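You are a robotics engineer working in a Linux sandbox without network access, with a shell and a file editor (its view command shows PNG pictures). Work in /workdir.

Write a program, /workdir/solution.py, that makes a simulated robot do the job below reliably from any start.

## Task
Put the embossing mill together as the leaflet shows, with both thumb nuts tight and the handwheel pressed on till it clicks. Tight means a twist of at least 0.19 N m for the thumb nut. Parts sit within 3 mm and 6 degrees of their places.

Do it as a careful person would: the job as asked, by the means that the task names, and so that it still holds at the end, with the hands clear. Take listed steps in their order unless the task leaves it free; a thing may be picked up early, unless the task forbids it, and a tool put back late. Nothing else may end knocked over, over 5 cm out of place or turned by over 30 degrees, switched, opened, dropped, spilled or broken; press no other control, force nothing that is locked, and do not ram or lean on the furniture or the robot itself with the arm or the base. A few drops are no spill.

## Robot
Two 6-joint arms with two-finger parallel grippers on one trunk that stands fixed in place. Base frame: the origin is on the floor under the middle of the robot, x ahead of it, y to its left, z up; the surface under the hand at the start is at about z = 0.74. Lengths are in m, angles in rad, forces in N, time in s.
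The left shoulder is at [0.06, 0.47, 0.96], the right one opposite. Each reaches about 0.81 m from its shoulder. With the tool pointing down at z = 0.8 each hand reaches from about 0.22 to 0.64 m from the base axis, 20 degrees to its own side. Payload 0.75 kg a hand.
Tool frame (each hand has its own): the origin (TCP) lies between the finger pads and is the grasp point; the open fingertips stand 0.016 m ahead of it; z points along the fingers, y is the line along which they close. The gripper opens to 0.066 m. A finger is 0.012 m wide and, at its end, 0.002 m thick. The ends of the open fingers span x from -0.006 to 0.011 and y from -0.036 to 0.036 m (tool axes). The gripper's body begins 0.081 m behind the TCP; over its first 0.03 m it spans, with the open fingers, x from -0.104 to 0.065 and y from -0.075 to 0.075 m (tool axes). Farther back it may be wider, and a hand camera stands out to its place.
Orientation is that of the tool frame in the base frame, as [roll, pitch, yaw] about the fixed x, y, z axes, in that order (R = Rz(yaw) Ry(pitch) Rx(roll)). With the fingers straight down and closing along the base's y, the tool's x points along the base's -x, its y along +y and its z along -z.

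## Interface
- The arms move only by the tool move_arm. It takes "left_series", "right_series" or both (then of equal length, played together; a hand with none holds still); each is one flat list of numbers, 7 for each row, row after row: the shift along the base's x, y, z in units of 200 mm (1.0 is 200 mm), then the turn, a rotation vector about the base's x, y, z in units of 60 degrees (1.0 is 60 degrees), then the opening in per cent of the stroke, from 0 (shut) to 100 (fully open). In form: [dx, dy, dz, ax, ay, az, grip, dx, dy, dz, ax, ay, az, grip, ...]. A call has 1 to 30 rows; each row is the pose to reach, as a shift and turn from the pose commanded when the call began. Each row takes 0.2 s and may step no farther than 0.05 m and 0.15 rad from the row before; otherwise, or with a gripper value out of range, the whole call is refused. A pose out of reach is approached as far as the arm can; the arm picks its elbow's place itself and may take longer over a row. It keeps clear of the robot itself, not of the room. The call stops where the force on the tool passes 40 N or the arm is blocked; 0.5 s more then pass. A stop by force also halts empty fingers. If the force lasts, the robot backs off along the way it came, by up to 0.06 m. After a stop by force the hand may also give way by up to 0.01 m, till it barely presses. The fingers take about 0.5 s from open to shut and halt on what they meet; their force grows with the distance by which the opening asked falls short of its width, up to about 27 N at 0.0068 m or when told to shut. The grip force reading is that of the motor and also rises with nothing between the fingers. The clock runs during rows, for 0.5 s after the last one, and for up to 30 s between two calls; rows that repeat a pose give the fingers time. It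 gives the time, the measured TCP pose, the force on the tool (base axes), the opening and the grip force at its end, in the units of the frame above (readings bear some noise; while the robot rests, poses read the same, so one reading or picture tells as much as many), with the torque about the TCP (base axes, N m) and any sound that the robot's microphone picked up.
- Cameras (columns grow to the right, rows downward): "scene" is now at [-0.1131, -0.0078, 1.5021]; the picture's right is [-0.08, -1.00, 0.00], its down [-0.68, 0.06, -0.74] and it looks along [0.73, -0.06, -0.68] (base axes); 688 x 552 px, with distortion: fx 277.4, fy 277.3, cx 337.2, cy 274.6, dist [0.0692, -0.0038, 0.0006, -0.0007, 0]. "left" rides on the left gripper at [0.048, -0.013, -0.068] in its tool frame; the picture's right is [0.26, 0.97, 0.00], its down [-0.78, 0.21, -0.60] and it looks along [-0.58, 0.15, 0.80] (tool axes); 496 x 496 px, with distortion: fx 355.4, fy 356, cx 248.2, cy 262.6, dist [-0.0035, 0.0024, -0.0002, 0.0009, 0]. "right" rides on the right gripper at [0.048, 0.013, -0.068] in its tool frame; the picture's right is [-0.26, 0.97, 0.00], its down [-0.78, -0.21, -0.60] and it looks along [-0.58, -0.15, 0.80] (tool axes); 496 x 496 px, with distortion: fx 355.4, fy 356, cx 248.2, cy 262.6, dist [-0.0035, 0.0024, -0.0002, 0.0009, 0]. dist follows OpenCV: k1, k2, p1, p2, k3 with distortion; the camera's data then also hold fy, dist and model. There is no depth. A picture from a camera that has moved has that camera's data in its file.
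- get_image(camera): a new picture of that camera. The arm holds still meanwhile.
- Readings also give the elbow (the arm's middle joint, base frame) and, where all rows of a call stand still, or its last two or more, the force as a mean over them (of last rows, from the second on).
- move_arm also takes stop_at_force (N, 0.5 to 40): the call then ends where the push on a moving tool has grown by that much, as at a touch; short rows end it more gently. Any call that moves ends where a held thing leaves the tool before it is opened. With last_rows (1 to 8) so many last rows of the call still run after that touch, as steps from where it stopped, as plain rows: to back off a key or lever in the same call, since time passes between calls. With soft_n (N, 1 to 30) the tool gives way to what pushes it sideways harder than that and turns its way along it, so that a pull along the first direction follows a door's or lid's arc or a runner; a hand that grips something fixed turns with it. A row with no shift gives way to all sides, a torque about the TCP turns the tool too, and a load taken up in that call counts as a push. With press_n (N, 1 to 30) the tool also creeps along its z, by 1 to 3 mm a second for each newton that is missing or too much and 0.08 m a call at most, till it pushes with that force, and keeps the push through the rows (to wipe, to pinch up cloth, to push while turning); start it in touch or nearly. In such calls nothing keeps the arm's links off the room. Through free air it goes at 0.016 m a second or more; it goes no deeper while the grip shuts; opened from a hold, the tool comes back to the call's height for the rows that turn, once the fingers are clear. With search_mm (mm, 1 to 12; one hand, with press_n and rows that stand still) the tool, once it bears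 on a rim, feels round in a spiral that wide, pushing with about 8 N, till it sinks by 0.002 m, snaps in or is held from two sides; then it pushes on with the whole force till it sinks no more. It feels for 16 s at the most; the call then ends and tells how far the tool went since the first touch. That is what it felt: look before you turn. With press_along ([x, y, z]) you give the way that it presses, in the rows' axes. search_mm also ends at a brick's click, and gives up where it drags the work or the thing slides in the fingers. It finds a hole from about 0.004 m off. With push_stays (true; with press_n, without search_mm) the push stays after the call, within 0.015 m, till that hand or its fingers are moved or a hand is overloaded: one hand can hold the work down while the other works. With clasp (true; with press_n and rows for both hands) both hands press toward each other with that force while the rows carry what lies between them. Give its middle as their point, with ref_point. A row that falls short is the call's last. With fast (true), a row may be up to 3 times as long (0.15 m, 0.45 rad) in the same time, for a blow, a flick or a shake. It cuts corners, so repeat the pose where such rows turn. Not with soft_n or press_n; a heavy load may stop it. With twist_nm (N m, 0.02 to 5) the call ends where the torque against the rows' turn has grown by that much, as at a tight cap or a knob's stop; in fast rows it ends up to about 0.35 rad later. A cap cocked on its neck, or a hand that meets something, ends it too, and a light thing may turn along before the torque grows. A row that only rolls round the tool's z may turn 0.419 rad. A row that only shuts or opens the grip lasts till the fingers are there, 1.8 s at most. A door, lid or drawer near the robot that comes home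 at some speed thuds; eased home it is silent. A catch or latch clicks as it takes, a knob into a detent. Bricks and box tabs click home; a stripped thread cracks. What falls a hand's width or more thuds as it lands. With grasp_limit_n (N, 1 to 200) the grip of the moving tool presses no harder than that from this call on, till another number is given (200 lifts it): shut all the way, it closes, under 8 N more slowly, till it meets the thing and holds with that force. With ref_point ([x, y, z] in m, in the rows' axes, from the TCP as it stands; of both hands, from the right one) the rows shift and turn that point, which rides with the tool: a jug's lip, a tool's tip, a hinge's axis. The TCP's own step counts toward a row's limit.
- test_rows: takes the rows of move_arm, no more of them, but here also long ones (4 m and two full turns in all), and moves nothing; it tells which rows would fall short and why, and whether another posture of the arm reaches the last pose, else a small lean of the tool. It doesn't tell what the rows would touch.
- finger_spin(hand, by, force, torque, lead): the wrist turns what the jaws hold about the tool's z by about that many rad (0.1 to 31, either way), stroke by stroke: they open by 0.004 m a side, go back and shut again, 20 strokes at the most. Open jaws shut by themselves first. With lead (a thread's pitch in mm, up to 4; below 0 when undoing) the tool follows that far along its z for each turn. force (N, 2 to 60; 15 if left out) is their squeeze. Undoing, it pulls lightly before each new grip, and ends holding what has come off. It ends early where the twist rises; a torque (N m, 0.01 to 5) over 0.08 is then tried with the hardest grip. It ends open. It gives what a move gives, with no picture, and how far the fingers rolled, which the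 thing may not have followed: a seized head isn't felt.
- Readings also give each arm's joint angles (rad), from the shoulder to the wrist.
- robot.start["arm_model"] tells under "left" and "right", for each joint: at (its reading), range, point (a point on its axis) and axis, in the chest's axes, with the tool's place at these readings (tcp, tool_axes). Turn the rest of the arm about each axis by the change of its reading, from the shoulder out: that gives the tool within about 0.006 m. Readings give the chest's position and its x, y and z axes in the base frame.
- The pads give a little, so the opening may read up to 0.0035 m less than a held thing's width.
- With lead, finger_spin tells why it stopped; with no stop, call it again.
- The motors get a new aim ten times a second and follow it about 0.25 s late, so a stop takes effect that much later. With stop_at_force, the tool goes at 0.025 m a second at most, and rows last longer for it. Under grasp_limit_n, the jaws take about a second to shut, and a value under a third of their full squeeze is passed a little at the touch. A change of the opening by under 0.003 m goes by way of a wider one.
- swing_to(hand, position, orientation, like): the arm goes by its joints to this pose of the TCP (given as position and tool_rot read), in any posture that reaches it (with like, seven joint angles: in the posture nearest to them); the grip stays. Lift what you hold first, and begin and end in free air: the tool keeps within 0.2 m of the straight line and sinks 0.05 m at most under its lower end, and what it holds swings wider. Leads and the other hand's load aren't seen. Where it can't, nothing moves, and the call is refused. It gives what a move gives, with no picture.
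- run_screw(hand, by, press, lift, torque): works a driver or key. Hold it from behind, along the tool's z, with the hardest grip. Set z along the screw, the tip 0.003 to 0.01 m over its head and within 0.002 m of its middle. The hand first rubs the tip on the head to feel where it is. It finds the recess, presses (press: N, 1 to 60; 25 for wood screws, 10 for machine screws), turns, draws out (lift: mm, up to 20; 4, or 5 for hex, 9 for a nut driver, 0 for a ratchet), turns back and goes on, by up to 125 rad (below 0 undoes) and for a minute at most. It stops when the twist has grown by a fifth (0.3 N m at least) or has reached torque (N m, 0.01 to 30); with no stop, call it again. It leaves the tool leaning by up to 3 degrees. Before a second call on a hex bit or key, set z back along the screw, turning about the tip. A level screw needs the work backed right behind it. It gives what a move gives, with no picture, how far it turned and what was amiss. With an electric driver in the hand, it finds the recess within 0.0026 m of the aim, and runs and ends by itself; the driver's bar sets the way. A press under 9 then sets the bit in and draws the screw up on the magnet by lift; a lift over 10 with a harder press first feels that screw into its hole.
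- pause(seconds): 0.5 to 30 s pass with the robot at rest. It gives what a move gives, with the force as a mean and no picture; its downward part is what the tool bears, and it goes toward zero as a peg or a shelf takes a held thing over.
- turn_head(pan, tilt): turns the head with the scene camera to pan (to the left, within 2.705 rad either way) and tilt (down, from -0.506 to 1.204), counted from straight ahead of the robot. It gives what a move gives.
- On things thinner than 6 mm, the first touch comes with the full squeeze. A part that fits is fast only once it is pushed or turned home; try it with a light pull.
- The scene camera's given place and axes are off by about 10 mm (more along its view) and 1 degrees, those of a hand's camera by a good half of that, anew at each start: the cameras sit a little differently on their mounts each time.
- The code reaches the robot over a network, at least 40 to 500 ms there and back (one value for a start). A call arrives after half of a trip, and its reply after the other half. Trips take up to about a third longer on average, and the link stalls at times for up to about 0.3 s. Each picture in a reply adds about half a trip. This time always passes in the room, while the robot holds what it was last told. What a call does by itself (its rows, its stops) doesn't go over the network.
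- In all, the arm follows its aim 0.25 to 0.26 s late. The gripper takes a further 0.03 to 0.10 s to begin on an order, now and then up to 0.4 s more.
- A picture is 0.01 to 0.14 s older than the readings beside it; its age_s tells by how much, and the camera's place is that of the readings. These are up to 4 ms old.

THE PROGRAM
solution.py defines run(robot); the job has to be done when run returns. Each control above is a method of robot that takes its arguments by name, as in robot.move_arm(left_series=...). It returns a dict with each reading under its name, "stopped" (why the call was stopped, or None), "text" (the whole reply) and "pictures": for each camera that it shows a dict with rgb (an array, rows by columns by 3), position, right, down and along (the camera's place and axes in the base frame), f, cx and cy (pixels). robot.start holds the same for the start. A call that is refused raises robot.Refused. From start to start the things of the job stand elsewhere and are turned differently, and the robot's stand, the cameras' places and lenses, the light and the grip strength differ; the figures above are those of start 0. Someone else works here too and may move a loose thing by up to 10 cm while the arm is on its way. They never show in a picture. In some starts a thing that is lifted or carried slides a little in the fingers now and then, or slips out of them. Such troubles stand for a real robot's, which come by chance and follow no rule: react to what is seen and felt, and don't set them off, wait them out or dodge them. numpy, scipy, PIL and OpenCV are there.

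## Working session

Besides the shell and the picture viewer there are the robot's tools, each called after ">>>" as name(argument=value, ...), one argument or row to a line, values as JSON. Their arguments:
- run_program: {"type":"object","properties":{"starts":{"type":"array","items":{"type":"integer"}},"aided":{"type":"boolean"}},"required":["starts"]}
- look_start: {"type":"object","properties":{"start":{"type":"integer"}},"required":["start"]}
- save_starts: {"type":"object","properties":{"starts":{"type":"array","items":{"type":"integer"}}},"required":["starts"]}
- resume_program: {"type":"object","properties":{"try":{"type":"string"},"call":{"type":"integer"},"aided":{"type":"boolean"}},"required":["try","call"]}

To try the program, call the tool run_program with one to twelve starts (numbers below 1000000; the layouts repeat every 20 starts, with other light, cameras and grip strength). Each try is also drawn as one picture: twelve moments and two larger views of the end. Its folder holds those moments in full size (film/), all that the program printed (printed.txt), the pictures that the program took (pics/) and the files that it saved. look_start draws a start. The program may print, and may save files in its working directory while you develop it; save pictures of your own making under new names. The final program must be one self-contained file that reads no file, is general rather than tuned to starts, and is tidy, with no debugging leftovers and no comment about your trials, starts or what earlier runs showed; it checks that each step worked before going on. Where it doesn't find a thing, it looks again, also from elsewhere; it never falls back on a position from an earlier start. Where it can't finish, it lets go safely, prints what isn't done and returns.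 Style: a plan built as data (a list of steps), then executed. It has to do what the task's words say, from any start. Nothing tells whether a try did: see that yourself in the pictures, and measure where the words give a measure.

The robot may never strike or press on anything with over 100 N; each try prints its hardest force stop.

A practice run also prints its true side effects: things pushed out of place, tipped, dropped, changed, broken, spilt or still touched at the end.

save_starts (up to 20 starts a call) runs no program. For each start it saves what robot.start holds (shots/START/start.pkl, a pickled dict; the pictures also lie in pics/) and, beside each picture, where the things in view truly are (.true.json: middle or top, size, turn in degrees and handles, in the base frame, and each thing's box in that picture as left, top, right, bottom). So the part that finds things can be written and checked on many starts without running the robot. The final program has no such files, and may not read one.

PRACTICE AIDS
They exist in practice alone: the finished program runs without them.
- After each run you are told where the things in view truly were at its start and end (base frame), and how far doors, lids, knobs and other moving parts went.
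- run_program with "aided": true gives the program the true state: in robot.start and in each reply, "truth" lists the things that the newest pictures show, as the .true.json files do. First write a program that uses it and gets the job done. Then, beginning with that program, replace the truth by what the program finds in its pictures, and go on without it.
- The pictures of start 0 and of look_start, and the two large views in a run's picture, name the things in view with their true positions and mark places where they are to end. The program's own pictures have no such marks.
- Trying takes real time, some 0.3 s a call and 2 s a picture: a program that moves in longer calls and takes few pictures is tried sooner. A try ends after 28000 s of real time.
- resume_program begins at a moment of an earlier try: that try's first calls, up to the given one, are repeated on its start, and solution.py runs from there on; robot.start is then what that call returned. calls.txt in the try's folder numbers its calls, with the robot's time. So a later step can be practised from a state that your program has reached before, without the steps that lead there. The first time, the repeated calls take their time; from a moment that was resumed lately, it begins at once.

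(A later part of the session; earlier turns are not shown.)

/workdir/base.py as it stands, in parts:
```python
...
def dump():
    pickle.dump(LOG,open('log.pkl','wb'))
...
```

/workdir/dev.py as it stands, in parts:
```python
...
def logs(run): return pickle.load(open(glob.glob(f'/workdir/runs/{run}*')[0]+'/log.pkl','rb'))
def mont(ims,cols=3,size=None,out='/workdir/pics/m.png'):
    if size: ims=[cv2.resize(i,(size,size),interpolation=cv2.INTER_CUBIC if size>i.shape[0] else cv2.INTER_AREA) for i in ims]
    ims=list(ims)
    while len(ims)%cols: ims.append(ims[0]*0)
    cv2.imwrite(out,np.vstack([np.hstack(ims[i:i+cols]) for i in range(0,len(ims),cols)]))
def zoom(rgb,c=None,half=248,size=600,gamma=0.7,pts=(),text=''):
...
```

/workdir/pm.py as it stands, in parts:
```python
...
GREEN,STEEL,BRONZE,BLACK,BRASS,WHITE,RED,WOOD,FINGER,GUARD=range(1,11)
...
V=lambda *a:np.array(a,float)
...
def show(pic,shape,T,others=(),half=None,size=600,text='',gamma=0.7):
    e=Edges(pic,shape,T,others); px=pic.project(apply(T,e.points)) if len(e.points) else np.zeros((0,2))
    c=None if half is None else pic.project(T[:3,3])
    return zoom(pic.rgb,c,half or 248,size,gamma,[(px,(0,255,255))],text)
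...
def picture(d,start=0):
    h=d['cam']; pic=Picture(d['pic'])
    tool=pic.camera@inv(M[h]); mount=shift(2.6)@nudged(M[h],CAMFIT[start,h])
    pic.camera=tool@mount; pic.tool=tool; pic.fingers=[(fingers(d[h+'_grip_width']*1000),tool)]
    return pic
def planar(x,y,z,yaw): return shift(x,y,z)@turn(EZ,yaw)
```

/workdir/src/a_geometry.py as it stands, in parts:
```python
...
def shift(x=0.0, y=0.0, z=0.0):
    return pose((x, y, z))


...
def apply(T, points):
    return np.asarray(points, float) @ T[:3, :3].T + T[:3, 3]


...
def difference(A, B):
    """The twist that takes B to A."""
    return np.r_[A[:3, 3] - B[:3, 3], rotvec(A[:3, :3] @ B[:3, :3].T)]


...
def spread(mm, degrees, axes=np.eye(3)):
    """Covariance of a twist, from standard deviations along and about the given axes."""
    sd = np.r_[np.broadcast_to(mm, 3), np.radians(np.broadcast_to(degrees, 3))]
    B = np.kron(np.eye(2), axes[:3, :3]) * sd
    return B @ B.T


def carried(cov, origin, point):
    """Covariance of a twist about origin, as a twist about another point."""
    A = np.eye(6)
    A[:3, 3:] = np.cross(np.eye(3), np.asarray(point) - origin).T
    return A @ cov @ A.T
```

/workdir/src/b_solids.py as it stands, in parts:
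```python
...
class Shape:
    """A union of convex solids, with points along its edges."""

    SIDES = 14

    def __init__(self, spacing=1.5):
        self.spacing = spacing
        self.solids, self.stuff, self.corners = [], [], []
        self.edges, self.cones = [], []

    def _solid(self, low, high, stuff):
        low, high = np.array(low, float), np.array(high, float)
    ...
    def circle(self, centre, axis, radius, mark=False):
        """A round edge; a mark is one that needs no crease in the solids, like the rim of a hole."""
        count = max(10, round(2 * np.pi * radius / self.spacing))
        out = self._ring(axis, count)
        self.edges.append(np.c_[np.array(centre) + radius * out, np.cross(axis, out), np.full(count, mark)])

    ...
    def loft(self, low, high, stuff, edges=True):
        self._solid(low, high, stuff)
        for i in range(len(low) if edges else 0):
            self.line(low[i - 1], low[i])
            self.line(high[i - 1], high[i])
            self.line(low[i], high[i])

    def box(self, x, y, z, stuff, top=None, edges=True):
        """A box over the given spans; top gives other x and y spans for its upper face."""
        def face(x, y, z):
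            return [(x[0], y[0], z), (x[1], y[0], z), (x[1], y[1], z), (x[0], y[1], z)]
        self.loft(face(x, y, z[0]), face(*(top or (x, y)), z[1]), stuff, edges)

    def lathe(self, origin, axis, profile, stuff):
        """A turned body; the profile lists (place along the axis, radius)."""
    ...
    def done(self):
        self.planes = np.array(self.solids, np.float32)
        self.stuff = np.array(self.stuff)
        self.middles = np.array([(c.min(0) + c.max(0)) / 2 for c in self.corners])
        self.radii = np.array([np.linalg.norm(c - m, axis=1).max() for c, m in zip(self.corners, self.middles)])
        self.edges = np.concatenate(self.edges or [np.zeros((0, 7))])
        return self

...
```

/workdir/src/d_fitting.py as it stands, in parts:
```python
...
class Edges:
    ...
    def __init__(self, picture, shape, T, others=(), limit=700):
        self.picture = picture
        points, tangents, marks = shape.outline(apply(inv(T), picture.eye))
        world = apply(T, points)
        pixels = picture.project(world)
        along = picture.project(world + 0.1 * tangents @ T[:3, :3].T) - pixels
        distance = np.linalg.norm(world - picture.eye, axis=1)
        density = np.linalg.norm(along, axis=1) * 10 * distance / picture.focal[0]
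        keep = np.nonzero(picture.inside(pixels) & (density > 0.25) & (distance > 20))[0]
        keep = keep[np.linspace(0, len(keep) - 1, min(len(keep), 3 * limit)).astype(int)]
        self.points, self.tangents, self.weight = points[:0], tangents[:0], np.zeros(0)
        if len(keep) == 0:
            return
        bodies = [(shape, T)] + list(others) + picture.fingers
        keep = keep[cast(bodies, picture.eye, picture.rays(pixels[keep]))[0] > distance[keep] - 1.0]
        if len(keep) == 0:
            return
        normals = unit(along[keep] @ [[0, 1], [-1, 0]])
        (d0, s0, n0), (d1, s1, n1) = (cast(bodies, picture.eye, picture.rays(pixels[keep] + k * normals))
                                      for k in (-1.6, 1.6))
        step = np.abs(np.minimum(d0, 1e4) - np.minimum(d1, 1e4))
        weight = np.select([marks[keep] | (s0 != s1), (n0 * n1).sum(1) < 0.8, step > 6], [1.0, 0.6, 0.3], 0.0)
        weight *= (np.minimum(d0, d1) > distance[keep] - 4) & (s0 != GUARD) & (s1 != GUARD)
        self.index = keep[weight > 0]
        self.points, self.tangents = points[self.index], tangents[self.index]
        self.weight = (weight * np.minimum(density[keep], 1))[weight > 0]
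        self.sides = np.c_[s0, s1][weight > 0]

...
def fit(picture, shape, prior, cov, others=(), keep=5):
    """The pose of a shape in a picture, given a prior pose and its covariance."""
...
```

View /workdir/start0/pics/000_scene.png

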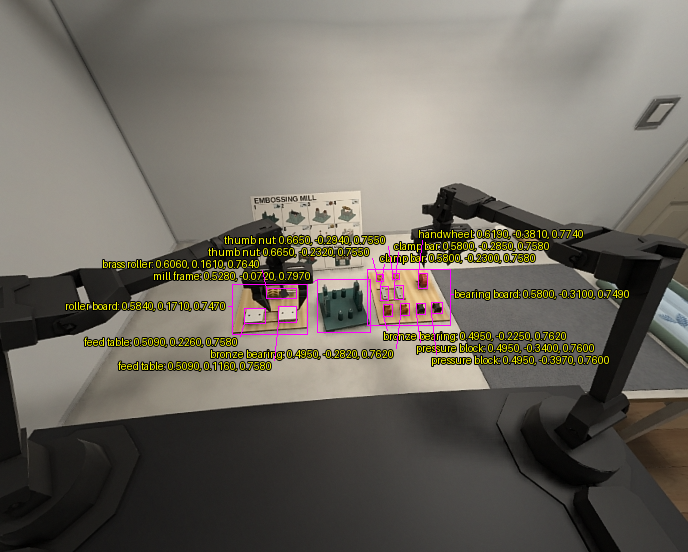

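```bash
cd /workdir; cat runs/009_start0/solution.py | sed -n '/^BAND/,/^def run/p'; cat shots/0/pics/000_scene.true.json | head -c 5000; ls shots/0 shots/0/pics; cat t.py
```

```text
BAND=np.array([2,14,4.5,2.5,2.5,3])*1e-3
class Servo:
    def __init__(s,b,h):
        s.b=b;s.h=h;s.qc=ik(h,*b.cmd[h]);s.u=np.zeros(6);s.q=qread(b,h)
    def step(s,dq,rows=2,mask=None):
        sg=np.sign(dq)*(np.abs(dq)>0.0004)
        jump=np.where(sg!=0,sg*BAND-s.u,0)
        jump=np.where(np.abs(jump)>BAND*0.6,jump*0.85,jump)
        dq=dq*(sg!=0)
        jmove(s.b,s.h,[s.qc+jump+dq*t for t in np.linspace(0,1,rows+1)[1:]]+[s.qc+jump+dq])
        s.qc=s.qc+jump+dq
        q=qread(s.b,s.h); s.u=np.clip(s.u+jump+dq-(q-s.q),-BAND,BAND)
        moved=np.abs(q-s.q)>0.003
        s.u=np.where(moved,np.sign(q-s.q)*BAND,s.u)
        s.q=q
    def err(s,p,R):
        pm=np.array(s.b.last[s.h+'_position']); Rm=fk(s.h,s.q)[1]
        return np.r_[p-pm,Rot.from_matrix(R@Rm.T).as_rotvec()]
    def jac(s):
        p,R=fk(s.h,s.q)
        return np.array([np.r_[f[0]-p,Rot.from_matrix(f[1]@R.T).as_rotvec()]/1e-5 for f in (fk(s.h,s.q+e*1e-5) for e in np.eye(6))]).T
    def solve(s,e,W):
        J=s.jac()*W[:,None]
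        return np.linalg.solve(J.T@J+np.diag((BAND/0.003/0.012)**2*0.1),J.T@(e*W))
def run(robot):
{"time_s": 0.0, "things": [{"name": "mill frame", "centre": [0.528, -0.072, 0.797], "size": [0.15, 0.172, 0.114], "yaw": -82.0, "tilt": 0, "foot_top_z": [0.74, 0.854], "box": [317, 279, 370, 332]}, {"name": "rubber roller", "centre": [0.676, 0.172, 0.764], "size": [0.032, 0.032, 0.128], "yaw": -180.0, "tilt": 90, "foot_top_z": [0.748, 0.78]}, {"name": "brass roller", "centre": [0.606, 0.161, 0.764], "size": [0.032, 0.032, 0.148], "yaw": -180.0, "tilt": 90, "foot_top_z": [0.748, 0.78], "box": [266, 288, 296, 298]}, {"name": "bronze bearing", "centre": [0.495, -0.225, 0.762], "size": [0.021, 0.03, 0.027], "yaw": -90.0, "tilt": 0, "foot_top_z": [0.748, 0.775], "box": [383, 304, 392, 316]}, {"name": "pressure block", "centre": [0.495, -0.34, 0.76], "size": [0.021, 0.03, 0.023], "yaw": -90.0, "tilt": 0, "foot_top_z": [0.748, 0.771], "box": [416, 303, 425, 314]}, {"name": "clamp bar", "centre": [0.58, -0.23, 0.758], "size": [0.016, 0.064, 0.008], "yaw": -90.0, "tilt": 0, "foot_top_z": [0.754, 0.762], "box": [380, 286, 388, 300]}, {"name": "feed table", "centre": [0.509, 0.226, 0.758], "size": [0.058, 0.056, 0.008], "yaw": -90.0, "tilt": 0, "foot_top_z": [0.754, 0.762], "box": [244, 308, 265, 323]}, {"name": "bronze bearing", "centre": [0.495, -0.282, 0.762], "size": [0.021, 0.03, 0.027], "yaw": -90.0, "tilt": 0, "foot_top_z": [0.748, 0.775], "box": [400, 303, 409, 315]}, {"name": "pressure block", "centre": [0.495, -0.397, 0.76], "size": [0.021, 0.03, 0.023], "yaw": -90.0, "tilt": 0, "foot_top_z": [0.748, 0.771], "box": [431, 302, 442, 313]}, {"name": "clamp bar", "centre": [0.58, -0.285, 0.758], "size": [0.016, 0.064, 0.008], "yaw": -90.0, "tilt": 0, "foot_top_z": [0.754, 0.762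], "box": [394, 285, 403, 299]}, {"name": "feed table", "centre": [0.509, 0.116, 0.758], "size": [0.058, 0.056, 0.008], "yaw": -90.0, "tilt": 0, "foot_top_z": [0.754, 0.762], "box": [278, 306, 296, 322]}, {"name": "thumb nut", "centre": [0.665, -0.232, 0.755], "size": [0.025, 0.025, 0.015], "yaw": 90.0, "tilt": 0, "foot_top_z": [0.748, 0.763], "box": [376, 274, 383, 281]}, {"name": "thumb nut", "centre": [0.665, -0.294, 0.755], "size": [0.025, 0.025, 0.015], "yaw": 90.0, "tilt": 0, "foot_top_z": [0.748, 0.763], "box": [392, 273, 399, 279]}, {"name": "handwheel", "centre": [0.619, -0.381, 0.774], "size": [0.052, 0.052, 0.023], "yaw": 0.0, "tilt": 90, "foot_top_z": [0.747, 0.801], "box": [418, 273, 427, 288]}, {"name": "bearing board", "centre": [0.58, -0.31, 0.749], "size": [0.24, 0.26, 0.018], "yaw": -90.0, "tilt": 0, "foot_top_z": [0.74, 0.758], "box": [367, 269, 450, 325]}, {"name": "roller board", "centre": [0.584, 0.171, 0.747], "size": [0.24, 0.26, 0.014], "yaw": -90.0, "tilt": 0, "foot_top_z": [0.74, 0.754], "box": [232, 284, 307, 334]}]}shots/0:
pics
start.pkl

shots/0/pics:
000_left.json
000_left.png
000_left.true.json
000_right.json
000_right.png
000_right.true.json
000_scene.json
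000_scene.png
000_scene.true.json
from pm import *
L=logs('004')[3:9]+[logs('006')[i] for i in(12,38,39)]
T0=planar(528,-72,740,-82); s=frame(FR); obs=[]
for d in L:
    pic=picture(d); t=time.time()
    cov=carried(spread(5,2.5),pic.tool[:3,3],T0[:3,3])
    f=fit(pic,s,T0,cov); obs.append([pic,f.pose,[]])
    print(round(f.score,2),f.count,round(time.time()-t,2))
P=bundle(frame,FR,obs,[k for k in FR if k!='sz'],sd=3)
s=frame(P)
for o in obs:
    true_tool=T0@inv(o[1])@o[0].tool
    print(o[0].tool[:3,3],difference(true_tool,o[0].tool)*np.r_[1,1,1,[57.3]*3])
mont([show(o[0],s,o[1]) for o in obs[:6]],3)
pickle.dump([o[1] for o in obs],open('fr.pkl','wb'))
```

```bash
cd /workdir; python3 -c "
from pm import *
for r in ('003','004','005','006'):
    L=logs(r); print(r,[(i,d['cam'][0],d['tag']) for i,d in enumerate(L)])
L=logs('005')
mont([zoom(L[i]['pic']['rgb'],size=496,text=str(i)) for i in (0,1,3,6,8,9,10,11,12)],3)
"
```

```text
003 [(0, 's', ''), (1, 'r', 'leaf'), (2, 'r', 'leaf'), (3, 'r', 'leaf'), (4, 'r', 'leaf'), (5, 'r', 'leaf'), (6, 'r', 'leaf'), (7, 'r', 'frame'), (8, 'r', 'frame'), (9, 'r', 'frame'), (10, 'r', 'frame')]
004 [(0, 'r', 'leaf'), (1, 'r', 'leaf'), (2, 'r', 'leaf'), (3, 'r', 'frame'), (4, 'r', 'frame'), (5, 'r', 'frame'), (6, 'r', 'frame'), (7, 'r', 'frame'), (8, 'r', 'frame'), (9, 'l', 'leaf'), (10, 'l', 'leaf'), (11, 'l', 'leaf')]
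005 [(0, 'r', 'bear'), (1, 'r', 'bear'), (2, 'r', 'bear'), (3, 'r', 'bear'), (4, 'r', 'bear'), (5, 'r', 'bear'), (6, 'r', 'block'), (7, 'r', 'block'), (8, 'r', 'bar'), (9, 'r', 'nut'), (10, 'r', 'wheel'), (11, 'r', 'wheel'), (12, 'r', 'wheel'), (13, 'l', 'table'), (14, 'l', 'table'), (15, 'l', 'roll'), (16, 'l', 'roll'), (17, 'l', 'roll'), (18, 'l', 'roll')]
006 [(0, 'l', 'f100'), (1, 'l', 'f75'), (2, 'l', 'f50'), (3, 'l', 'f25'), (4, 'l', 'f0'), (5, 'l', 'f100'), (6, 'r', 'f100'), (7, 'r', 'f75'), (8, 'r', 'f50'), (9, 'r', 'f25'), (10, 'r', 'f0'), (11, 'r', 'f100'), (12, 'r', 'same'), (13, 'r', 'same'), (14, 'r', 'same'), (15, 'r', 'same'), (16, 'r', 'pause'), (17, 'r', 'pause'), (18, 'r', 'pause'), (19, 'r', 'hold'), (20, 'r', 'hold'), (21, 'r', 'hold'), (22, 'r', 'y1'), (23, 'r', 'y2'), (24, 'r', 'y3'), (25, 'r', 'y4'), (26, 'r', 'y5'), (27, 'r', 'y6'), (28, 'r', 'y7'), (29, 'r', 'y8'), (30, 'r', 'y7'), (31, 'r', 'y6'), (32, 'r', 'y5'), (33, 'r', 'y4'), (34, 'r', 'y3'), (35, 'r', 'y2'), (36, 'r', 'y1'), (37, 'r', 'y0'), (38, 'r', 'above'), (39, 'r', 'at'), (40, 'r', 'grip'), (41, 'r', 'lift'), (42, 'r', 'lift'), (43, 'r', 'lift'), (44, 'r', 'lift'), (45, 'r', 'drag'), (46, 'r', 'drag'), (47, 'r', 'end'), (48, 's', '')]
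```

View /workdir/pics/m.png

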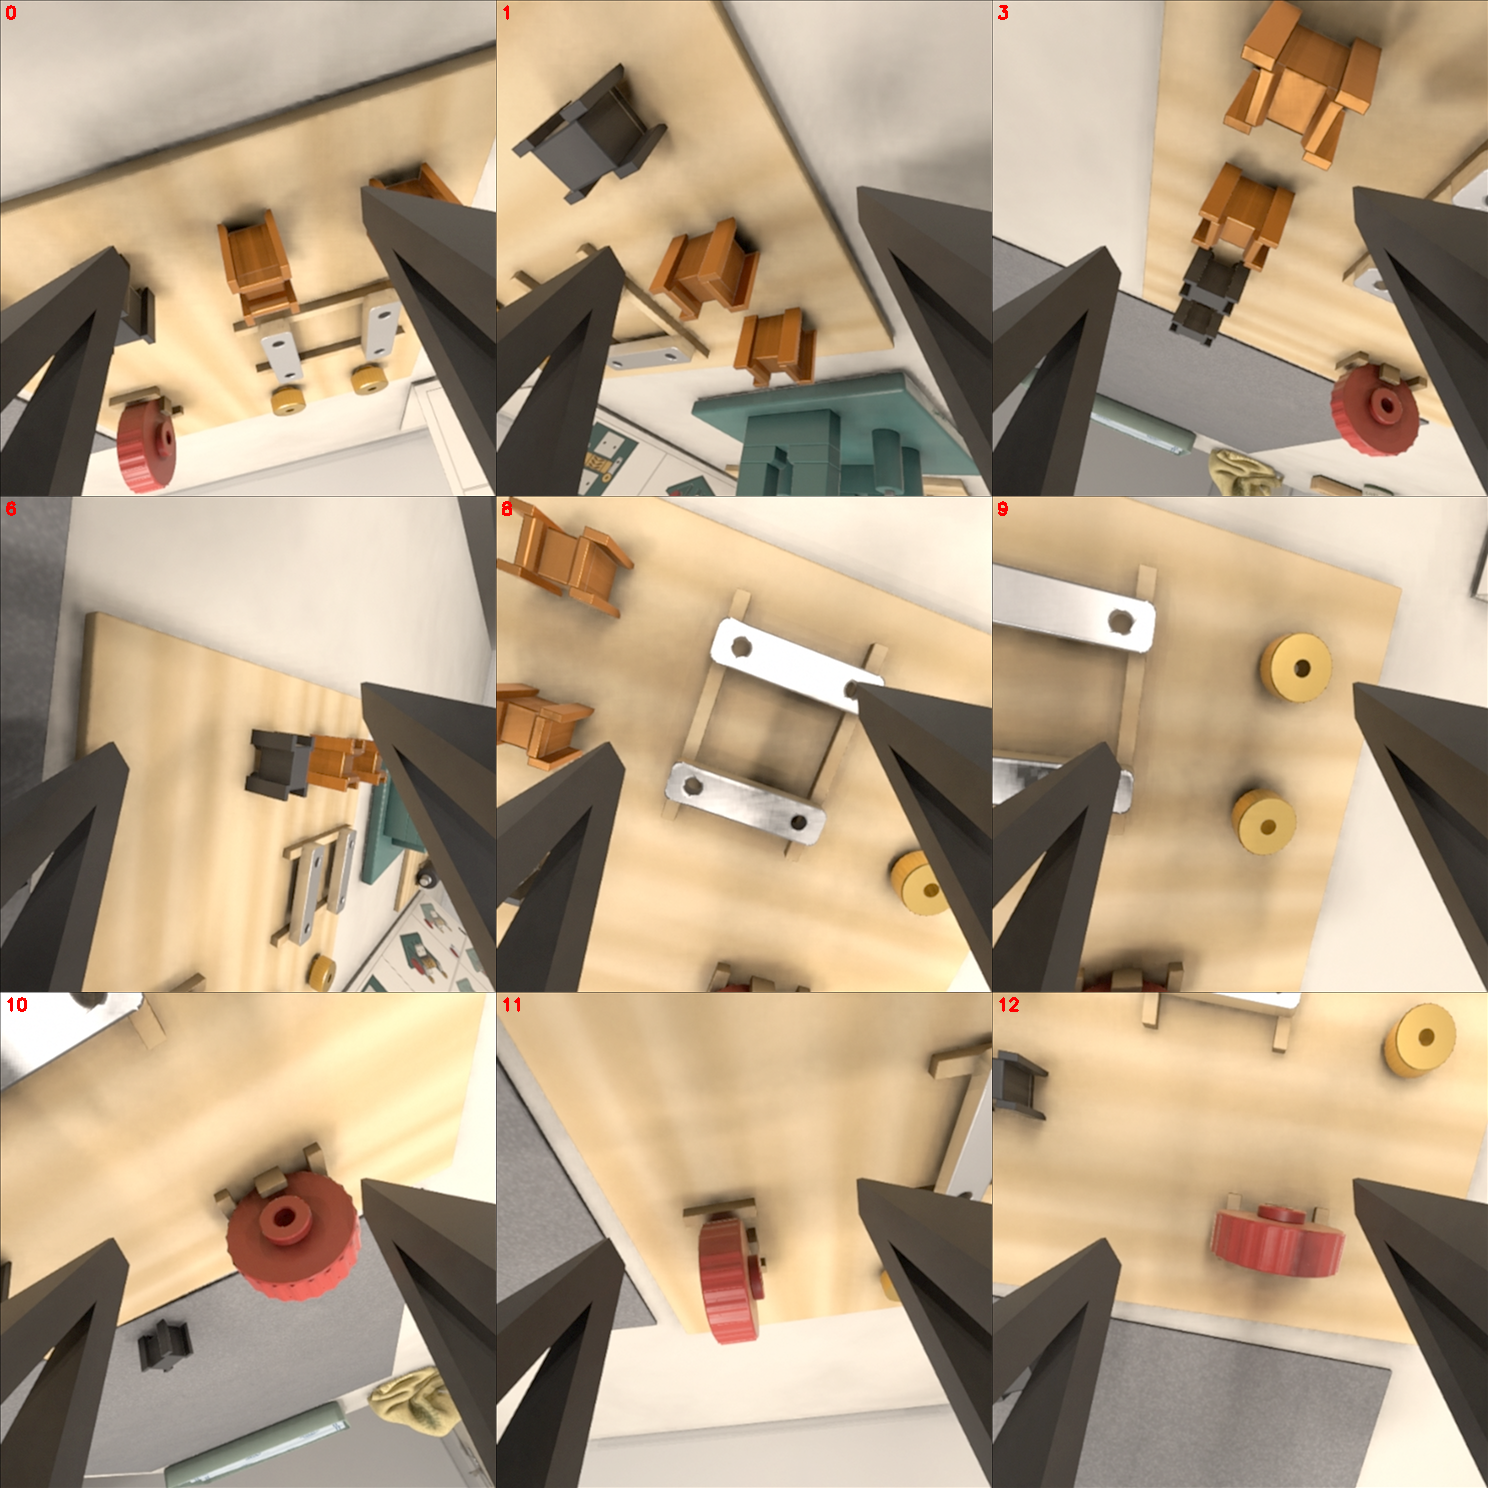

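```bash
cd /workdir; python3 -c "
from pm import *
L=logs('005');K=logs('004')
mont([zoom(L[i]['pic']['rgb'],size=496,text=str(i)) for i in (13,14,15,16,17,18)]+[zoom(K[i]['pic']['rgb'],size=496,text=str(i),gamma=1) for i in (0,1,2)],3)
"
```

```text
(no output)
```

View /workdir/pics/m.png

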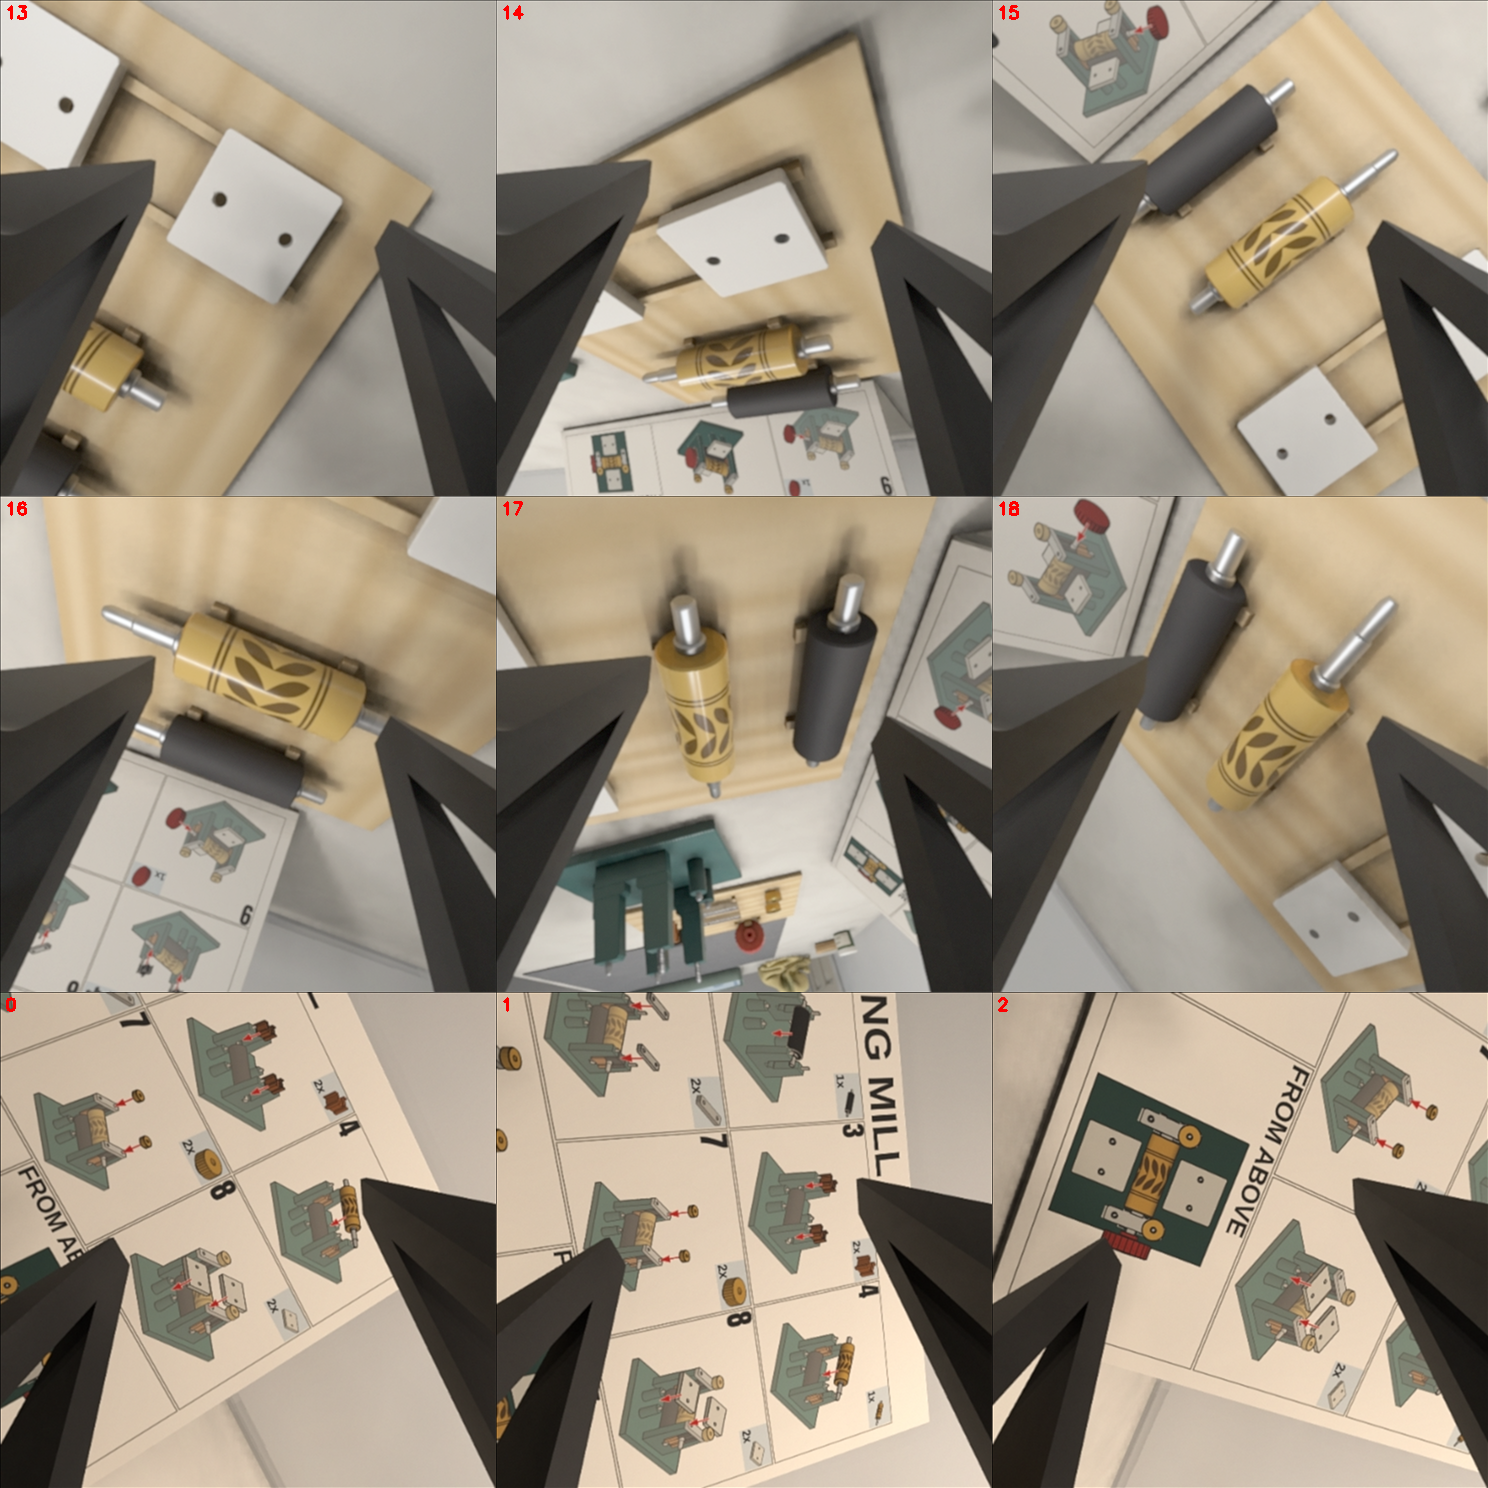

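```bash
cd /workdir; python3 -c "
from pm import *
L=logs('005')
mont([zoom(L[i]['pic']['rgb'],c,h,size=480,text=str(i),gamma=g) for i,c,h,g in ((3,(305,85),95,.8),(0,(258,268),70,.8),(1,(208,268),65,.8),(1,(92,135),85,.45),(8,(70,65),70,.8),(6,(280,268),50,.45))],3)
"
```

```text
(no output)
```

View /workdir/pics/m.png

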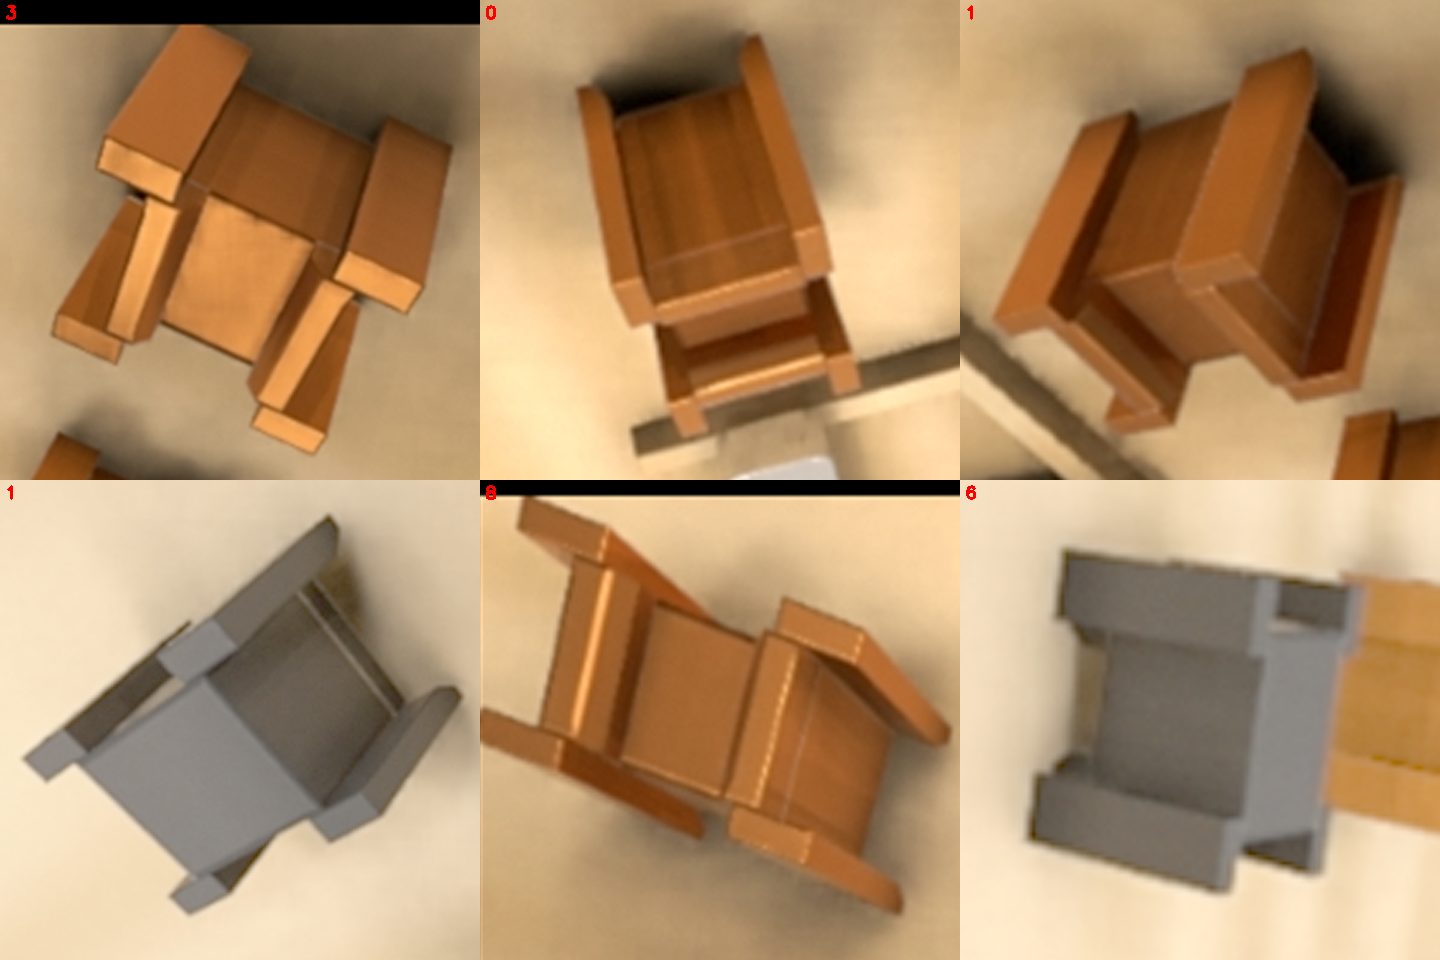

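```bash
cd /workdir; sed -i 's/SIDES = 14/SIDES = 18/' src/b_solids.py; sed -i 's/distance\[keep\] - 4)/distance[keep] - 15)/' src/d_fitting.py
cat >> pm.py <<'EOF'

def merge(items):
    s=Shape(); s.edges=[]
    for t,T in items:
        R=T[:3,:3]
        for pl,st,c in zip(t.planes,t.stuff,t.corners):
            n=pl[:,:3]@R.T; s.solids.append(np.c_[n,pl[:,3]+n@T[:3,3]]); s.stuff.append(st); s.corners.append(apply(T,c))
        s.edges.append(np.c_[apply(T,t.edges[:,:3]),t.edges[:,3:6]@R.T,t.edges[:,6]])
        s.cones+=[(apply(T,a),apply(T,b),r0,r1) for a,b,r0,r1 in t.cones]
    return s.done()
def flanges(s,p,h,stuff):
    for sx in(-1,1):
        for sy in(-1,1):
            xs=(sx*p['fi'],sx*p['fo']); ys=(sy*p['fy'],sy*p['fw'])
            s.box(xs,ys,(p['ft'],h),stuff); s.box((sx*p['fb'],sx*p['fo']),ys,(0,p['ft']),stuff,top=(xs,ys))
def bearing(p):
    s=Shape(); flanges(s,p,p['bh'],BRONZE); X=(-p['bx'],p['bx'])
    s.box(X,(-p['by'],p['by']),(p['b0'],p['b1']),BRONZE)
    for sy in(-1,1):
        ys=(sy*p['bn'],sy*p['by'])
        s.box(X,ys,(p['b1'],p['b2']),BRONZE); s.box(X,ys,(p['b2'],p['b3']),BRONZE,top=(X,(sy*p['bc'],sy*p['by'])))
    return s.done()
def block(p):
    s=Shape(); flanges(s,p,p['kh'],BLACK); X=(-p['bx'],p['bx'])
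    s.box(X,(-p['by'],p['by']),(p['k1'],p['k2']),BLACK)
    for sy in(-1,1):
        s.box(X,(sy*p['kn'],sy*p['by']),(p['k0'],p['k1']),BLACK)
    return s.done()
def plate(hx,hy,c,h,holes,r,stuff):
    s=Shape(); o=[(hx,hy-c),(hx-c,hy),(c-hx,hy),(-hx,hy-c),(-hx,c-hy),(c-hx,-hy),(hx-c,-hy),(hx,c-hy)]
    s.loft([(x,y,0) for x,y in o],[(x,y,h) for x,y in o],stuff)
    for x,y in holes: s.circle((x,y,h),EZ,r,True)
    return s.done()
def bar(p): return plate(p['ax'],p['ay'],p['ac'],p['ah'],[(0,-p['as']),(0,p['as'])],p['ar'],STEEL)
def table(p): return plate(p['tx'],p['ty'],p['tc'],p['th'],[(-p['ts'],p['to']),(p['ts'],p['to'])],p['tr'],WHITE)
def nut(p):
    s=Shape(); s.lathe(V(0,0,0),EZ,[(0,p['nr']),(p['nh'],p['nr'])],BRASS); s.circle((0,0,p['nh']),EZ,p['ni'],True); return s.done()
def wheel(p):
    s=Shape(); s.lathe(V(0,0,0),EX,[(0,p['wh']),(p['w1'],p['wh']),(p['w1'],p['wr']),(p['w2'],p['wr'])],RED); s.circle((0,0,0),EX,p['wi'],True); return s.done()
def roller(p,brass):
    s=Shape(); o=V(0,0,0); L=p['rl']
    s.lathe(o,EX,[(-L,p['rr']),(L,p['rr'])],BRASS if brass else BLACK)
    for sg in(-1,1):
        pr=[(L,p['cr']),(p['cl'],p['cr']),(p['cl'],p['xr'])]
        pr+=[(p['l1'],p['xr']),(p['l1'],p['lr']),(p['l2'],p['lr']),(p['l3'],p['lt'])] if brass and sg>0 else [(p['xl']-1,p['xr']),(p['xl'],p['xr']-1)]
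        s.lathe(o,sg*EX,pr,STEEL)
    return s.done()
PB=dict(fi=7.5,fo=10.5,fy=7.5,fw=15,ft=4,fb=9.5,bh=27,bx=7,by=10,b0=5,b1=19,b2=25,b3=27,bn=5.5,bc=7.5,kh=23,k0=3,k1=7,k2=23,kn=5.5,
 ax=8,ay=32,ac=2,ah=8,ar=3.7,nr=12.4,nh=15,ni=3.2,wh=9,w1=7,w2=23,wr=25.5,wi=4.2,**{'as':22})
PR=dict(tx=29,ty=28,tc=1.5,th=8,ts=16,to=0,tr=3.3,rl=42,rr=16,cr=7.5,cl=46,xr=5,xl=64,l1=66,lr=4,l2=80,l3=84,lt=2.5)
EOF
cat > t.py <<'EOF'
from pm import *
L=logs('005')
def board(p):
    b,k,a,n=bearing(p),block(p),bar(p),nut(p)
    return merge([(b,planar(-85,85,8,-90)),(b,planar(-85,p['y1'],8,-90)),(k,planar(-85,p['y2'],8,-90)),(k,planar(-85,-87,8,-90)),
      (a,planar(0,80,14,-90)),(a,planar(0,25,14,-90)),(n,planar(p['nx'],p['n1'],8,0)),(n,planar(p['nx'],p['n2'],8,0)),(wheel(p),planar(p['wx'],p['wy'],p['wz'],-90))])
P=dict(PB,y1=28,y2=-30,nx=85,n1=78,n2=16,wx=39,wy=-59.5,wz=34)
T0=shift(580,-310,740); s=board(P); obs=[]
for i in (0,1,2,3,4,5,6,7,8,9,10,11,12):
    pic=picture(L[i]); t=time.time()
    cov=carried(spread(5,2.5),pic.tool[:3,3],T0[:3,3])+spread((7,7,1),(0.1,0.1,2))*(i>4)
    f=fit(pic,s,T0,cov,keep=8); obs.append([pic,f.pose,[]])
    print(i,round(f.score,2),f.count,round(time.time()-t,2),difference(f.pose,T0)*np.r_[1,1,1,[57.3]*3])
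pickle.dump([o[1] for o in obs],open('bb.pkl','wb'))
mont([show(o[0],s,o[1],size=400) for o in obs[:12]],4)
EOF
python3 t.py
```

```text
0 0.6 755 0.77 [ 1.33 -3.13  1.72  1.99 -0.52 -1.47]
1 0.57 800 0.78 [ 0.28 -1.21  1.93  2.09 -0.41 -1.6 ]
2 0.64 779 0.78 [ 4.57  3.47  3.81  2.84 -1.35 -1.65]
3 0.59 754 0.76 [-4.13  4.96 -8.24  3.48  0.78 -0.35]
4 0.62 642 0.72 [-0.64  6.11 -3.1   3.73  0.2  -0.69]
5 0.61 919 0.85 [ -8.29   1.92 -14.71   3.     2.28  -0.5 ]
6 0.51 770 0.75 [13.74 -7.53  9.04  2.34 -2.22  0.32]
7 0.52 941 0.88 [ 5.63 -4.69  3.69  2.46 -0.7   1.07]
8 0.55 836 0.88 [ 7.55 -3.84 -0.05  3.33 -1.35  1.23]
9 0.51 412 0.61 [ 7.6  -6.25 -0.9   2.23 -1.61  0.89]
10 0.56 285 0.55 [-0.36 -1.53  1.92  5.44  0.65  2.38]
11 0.59 241 0.52 [ 5.37 -5.61  3.2   0.17 -2.42  0.03]
12 0.45 605 0.63 [11.04 -4.89  5.21  0.75 -1.96  1.15]
```

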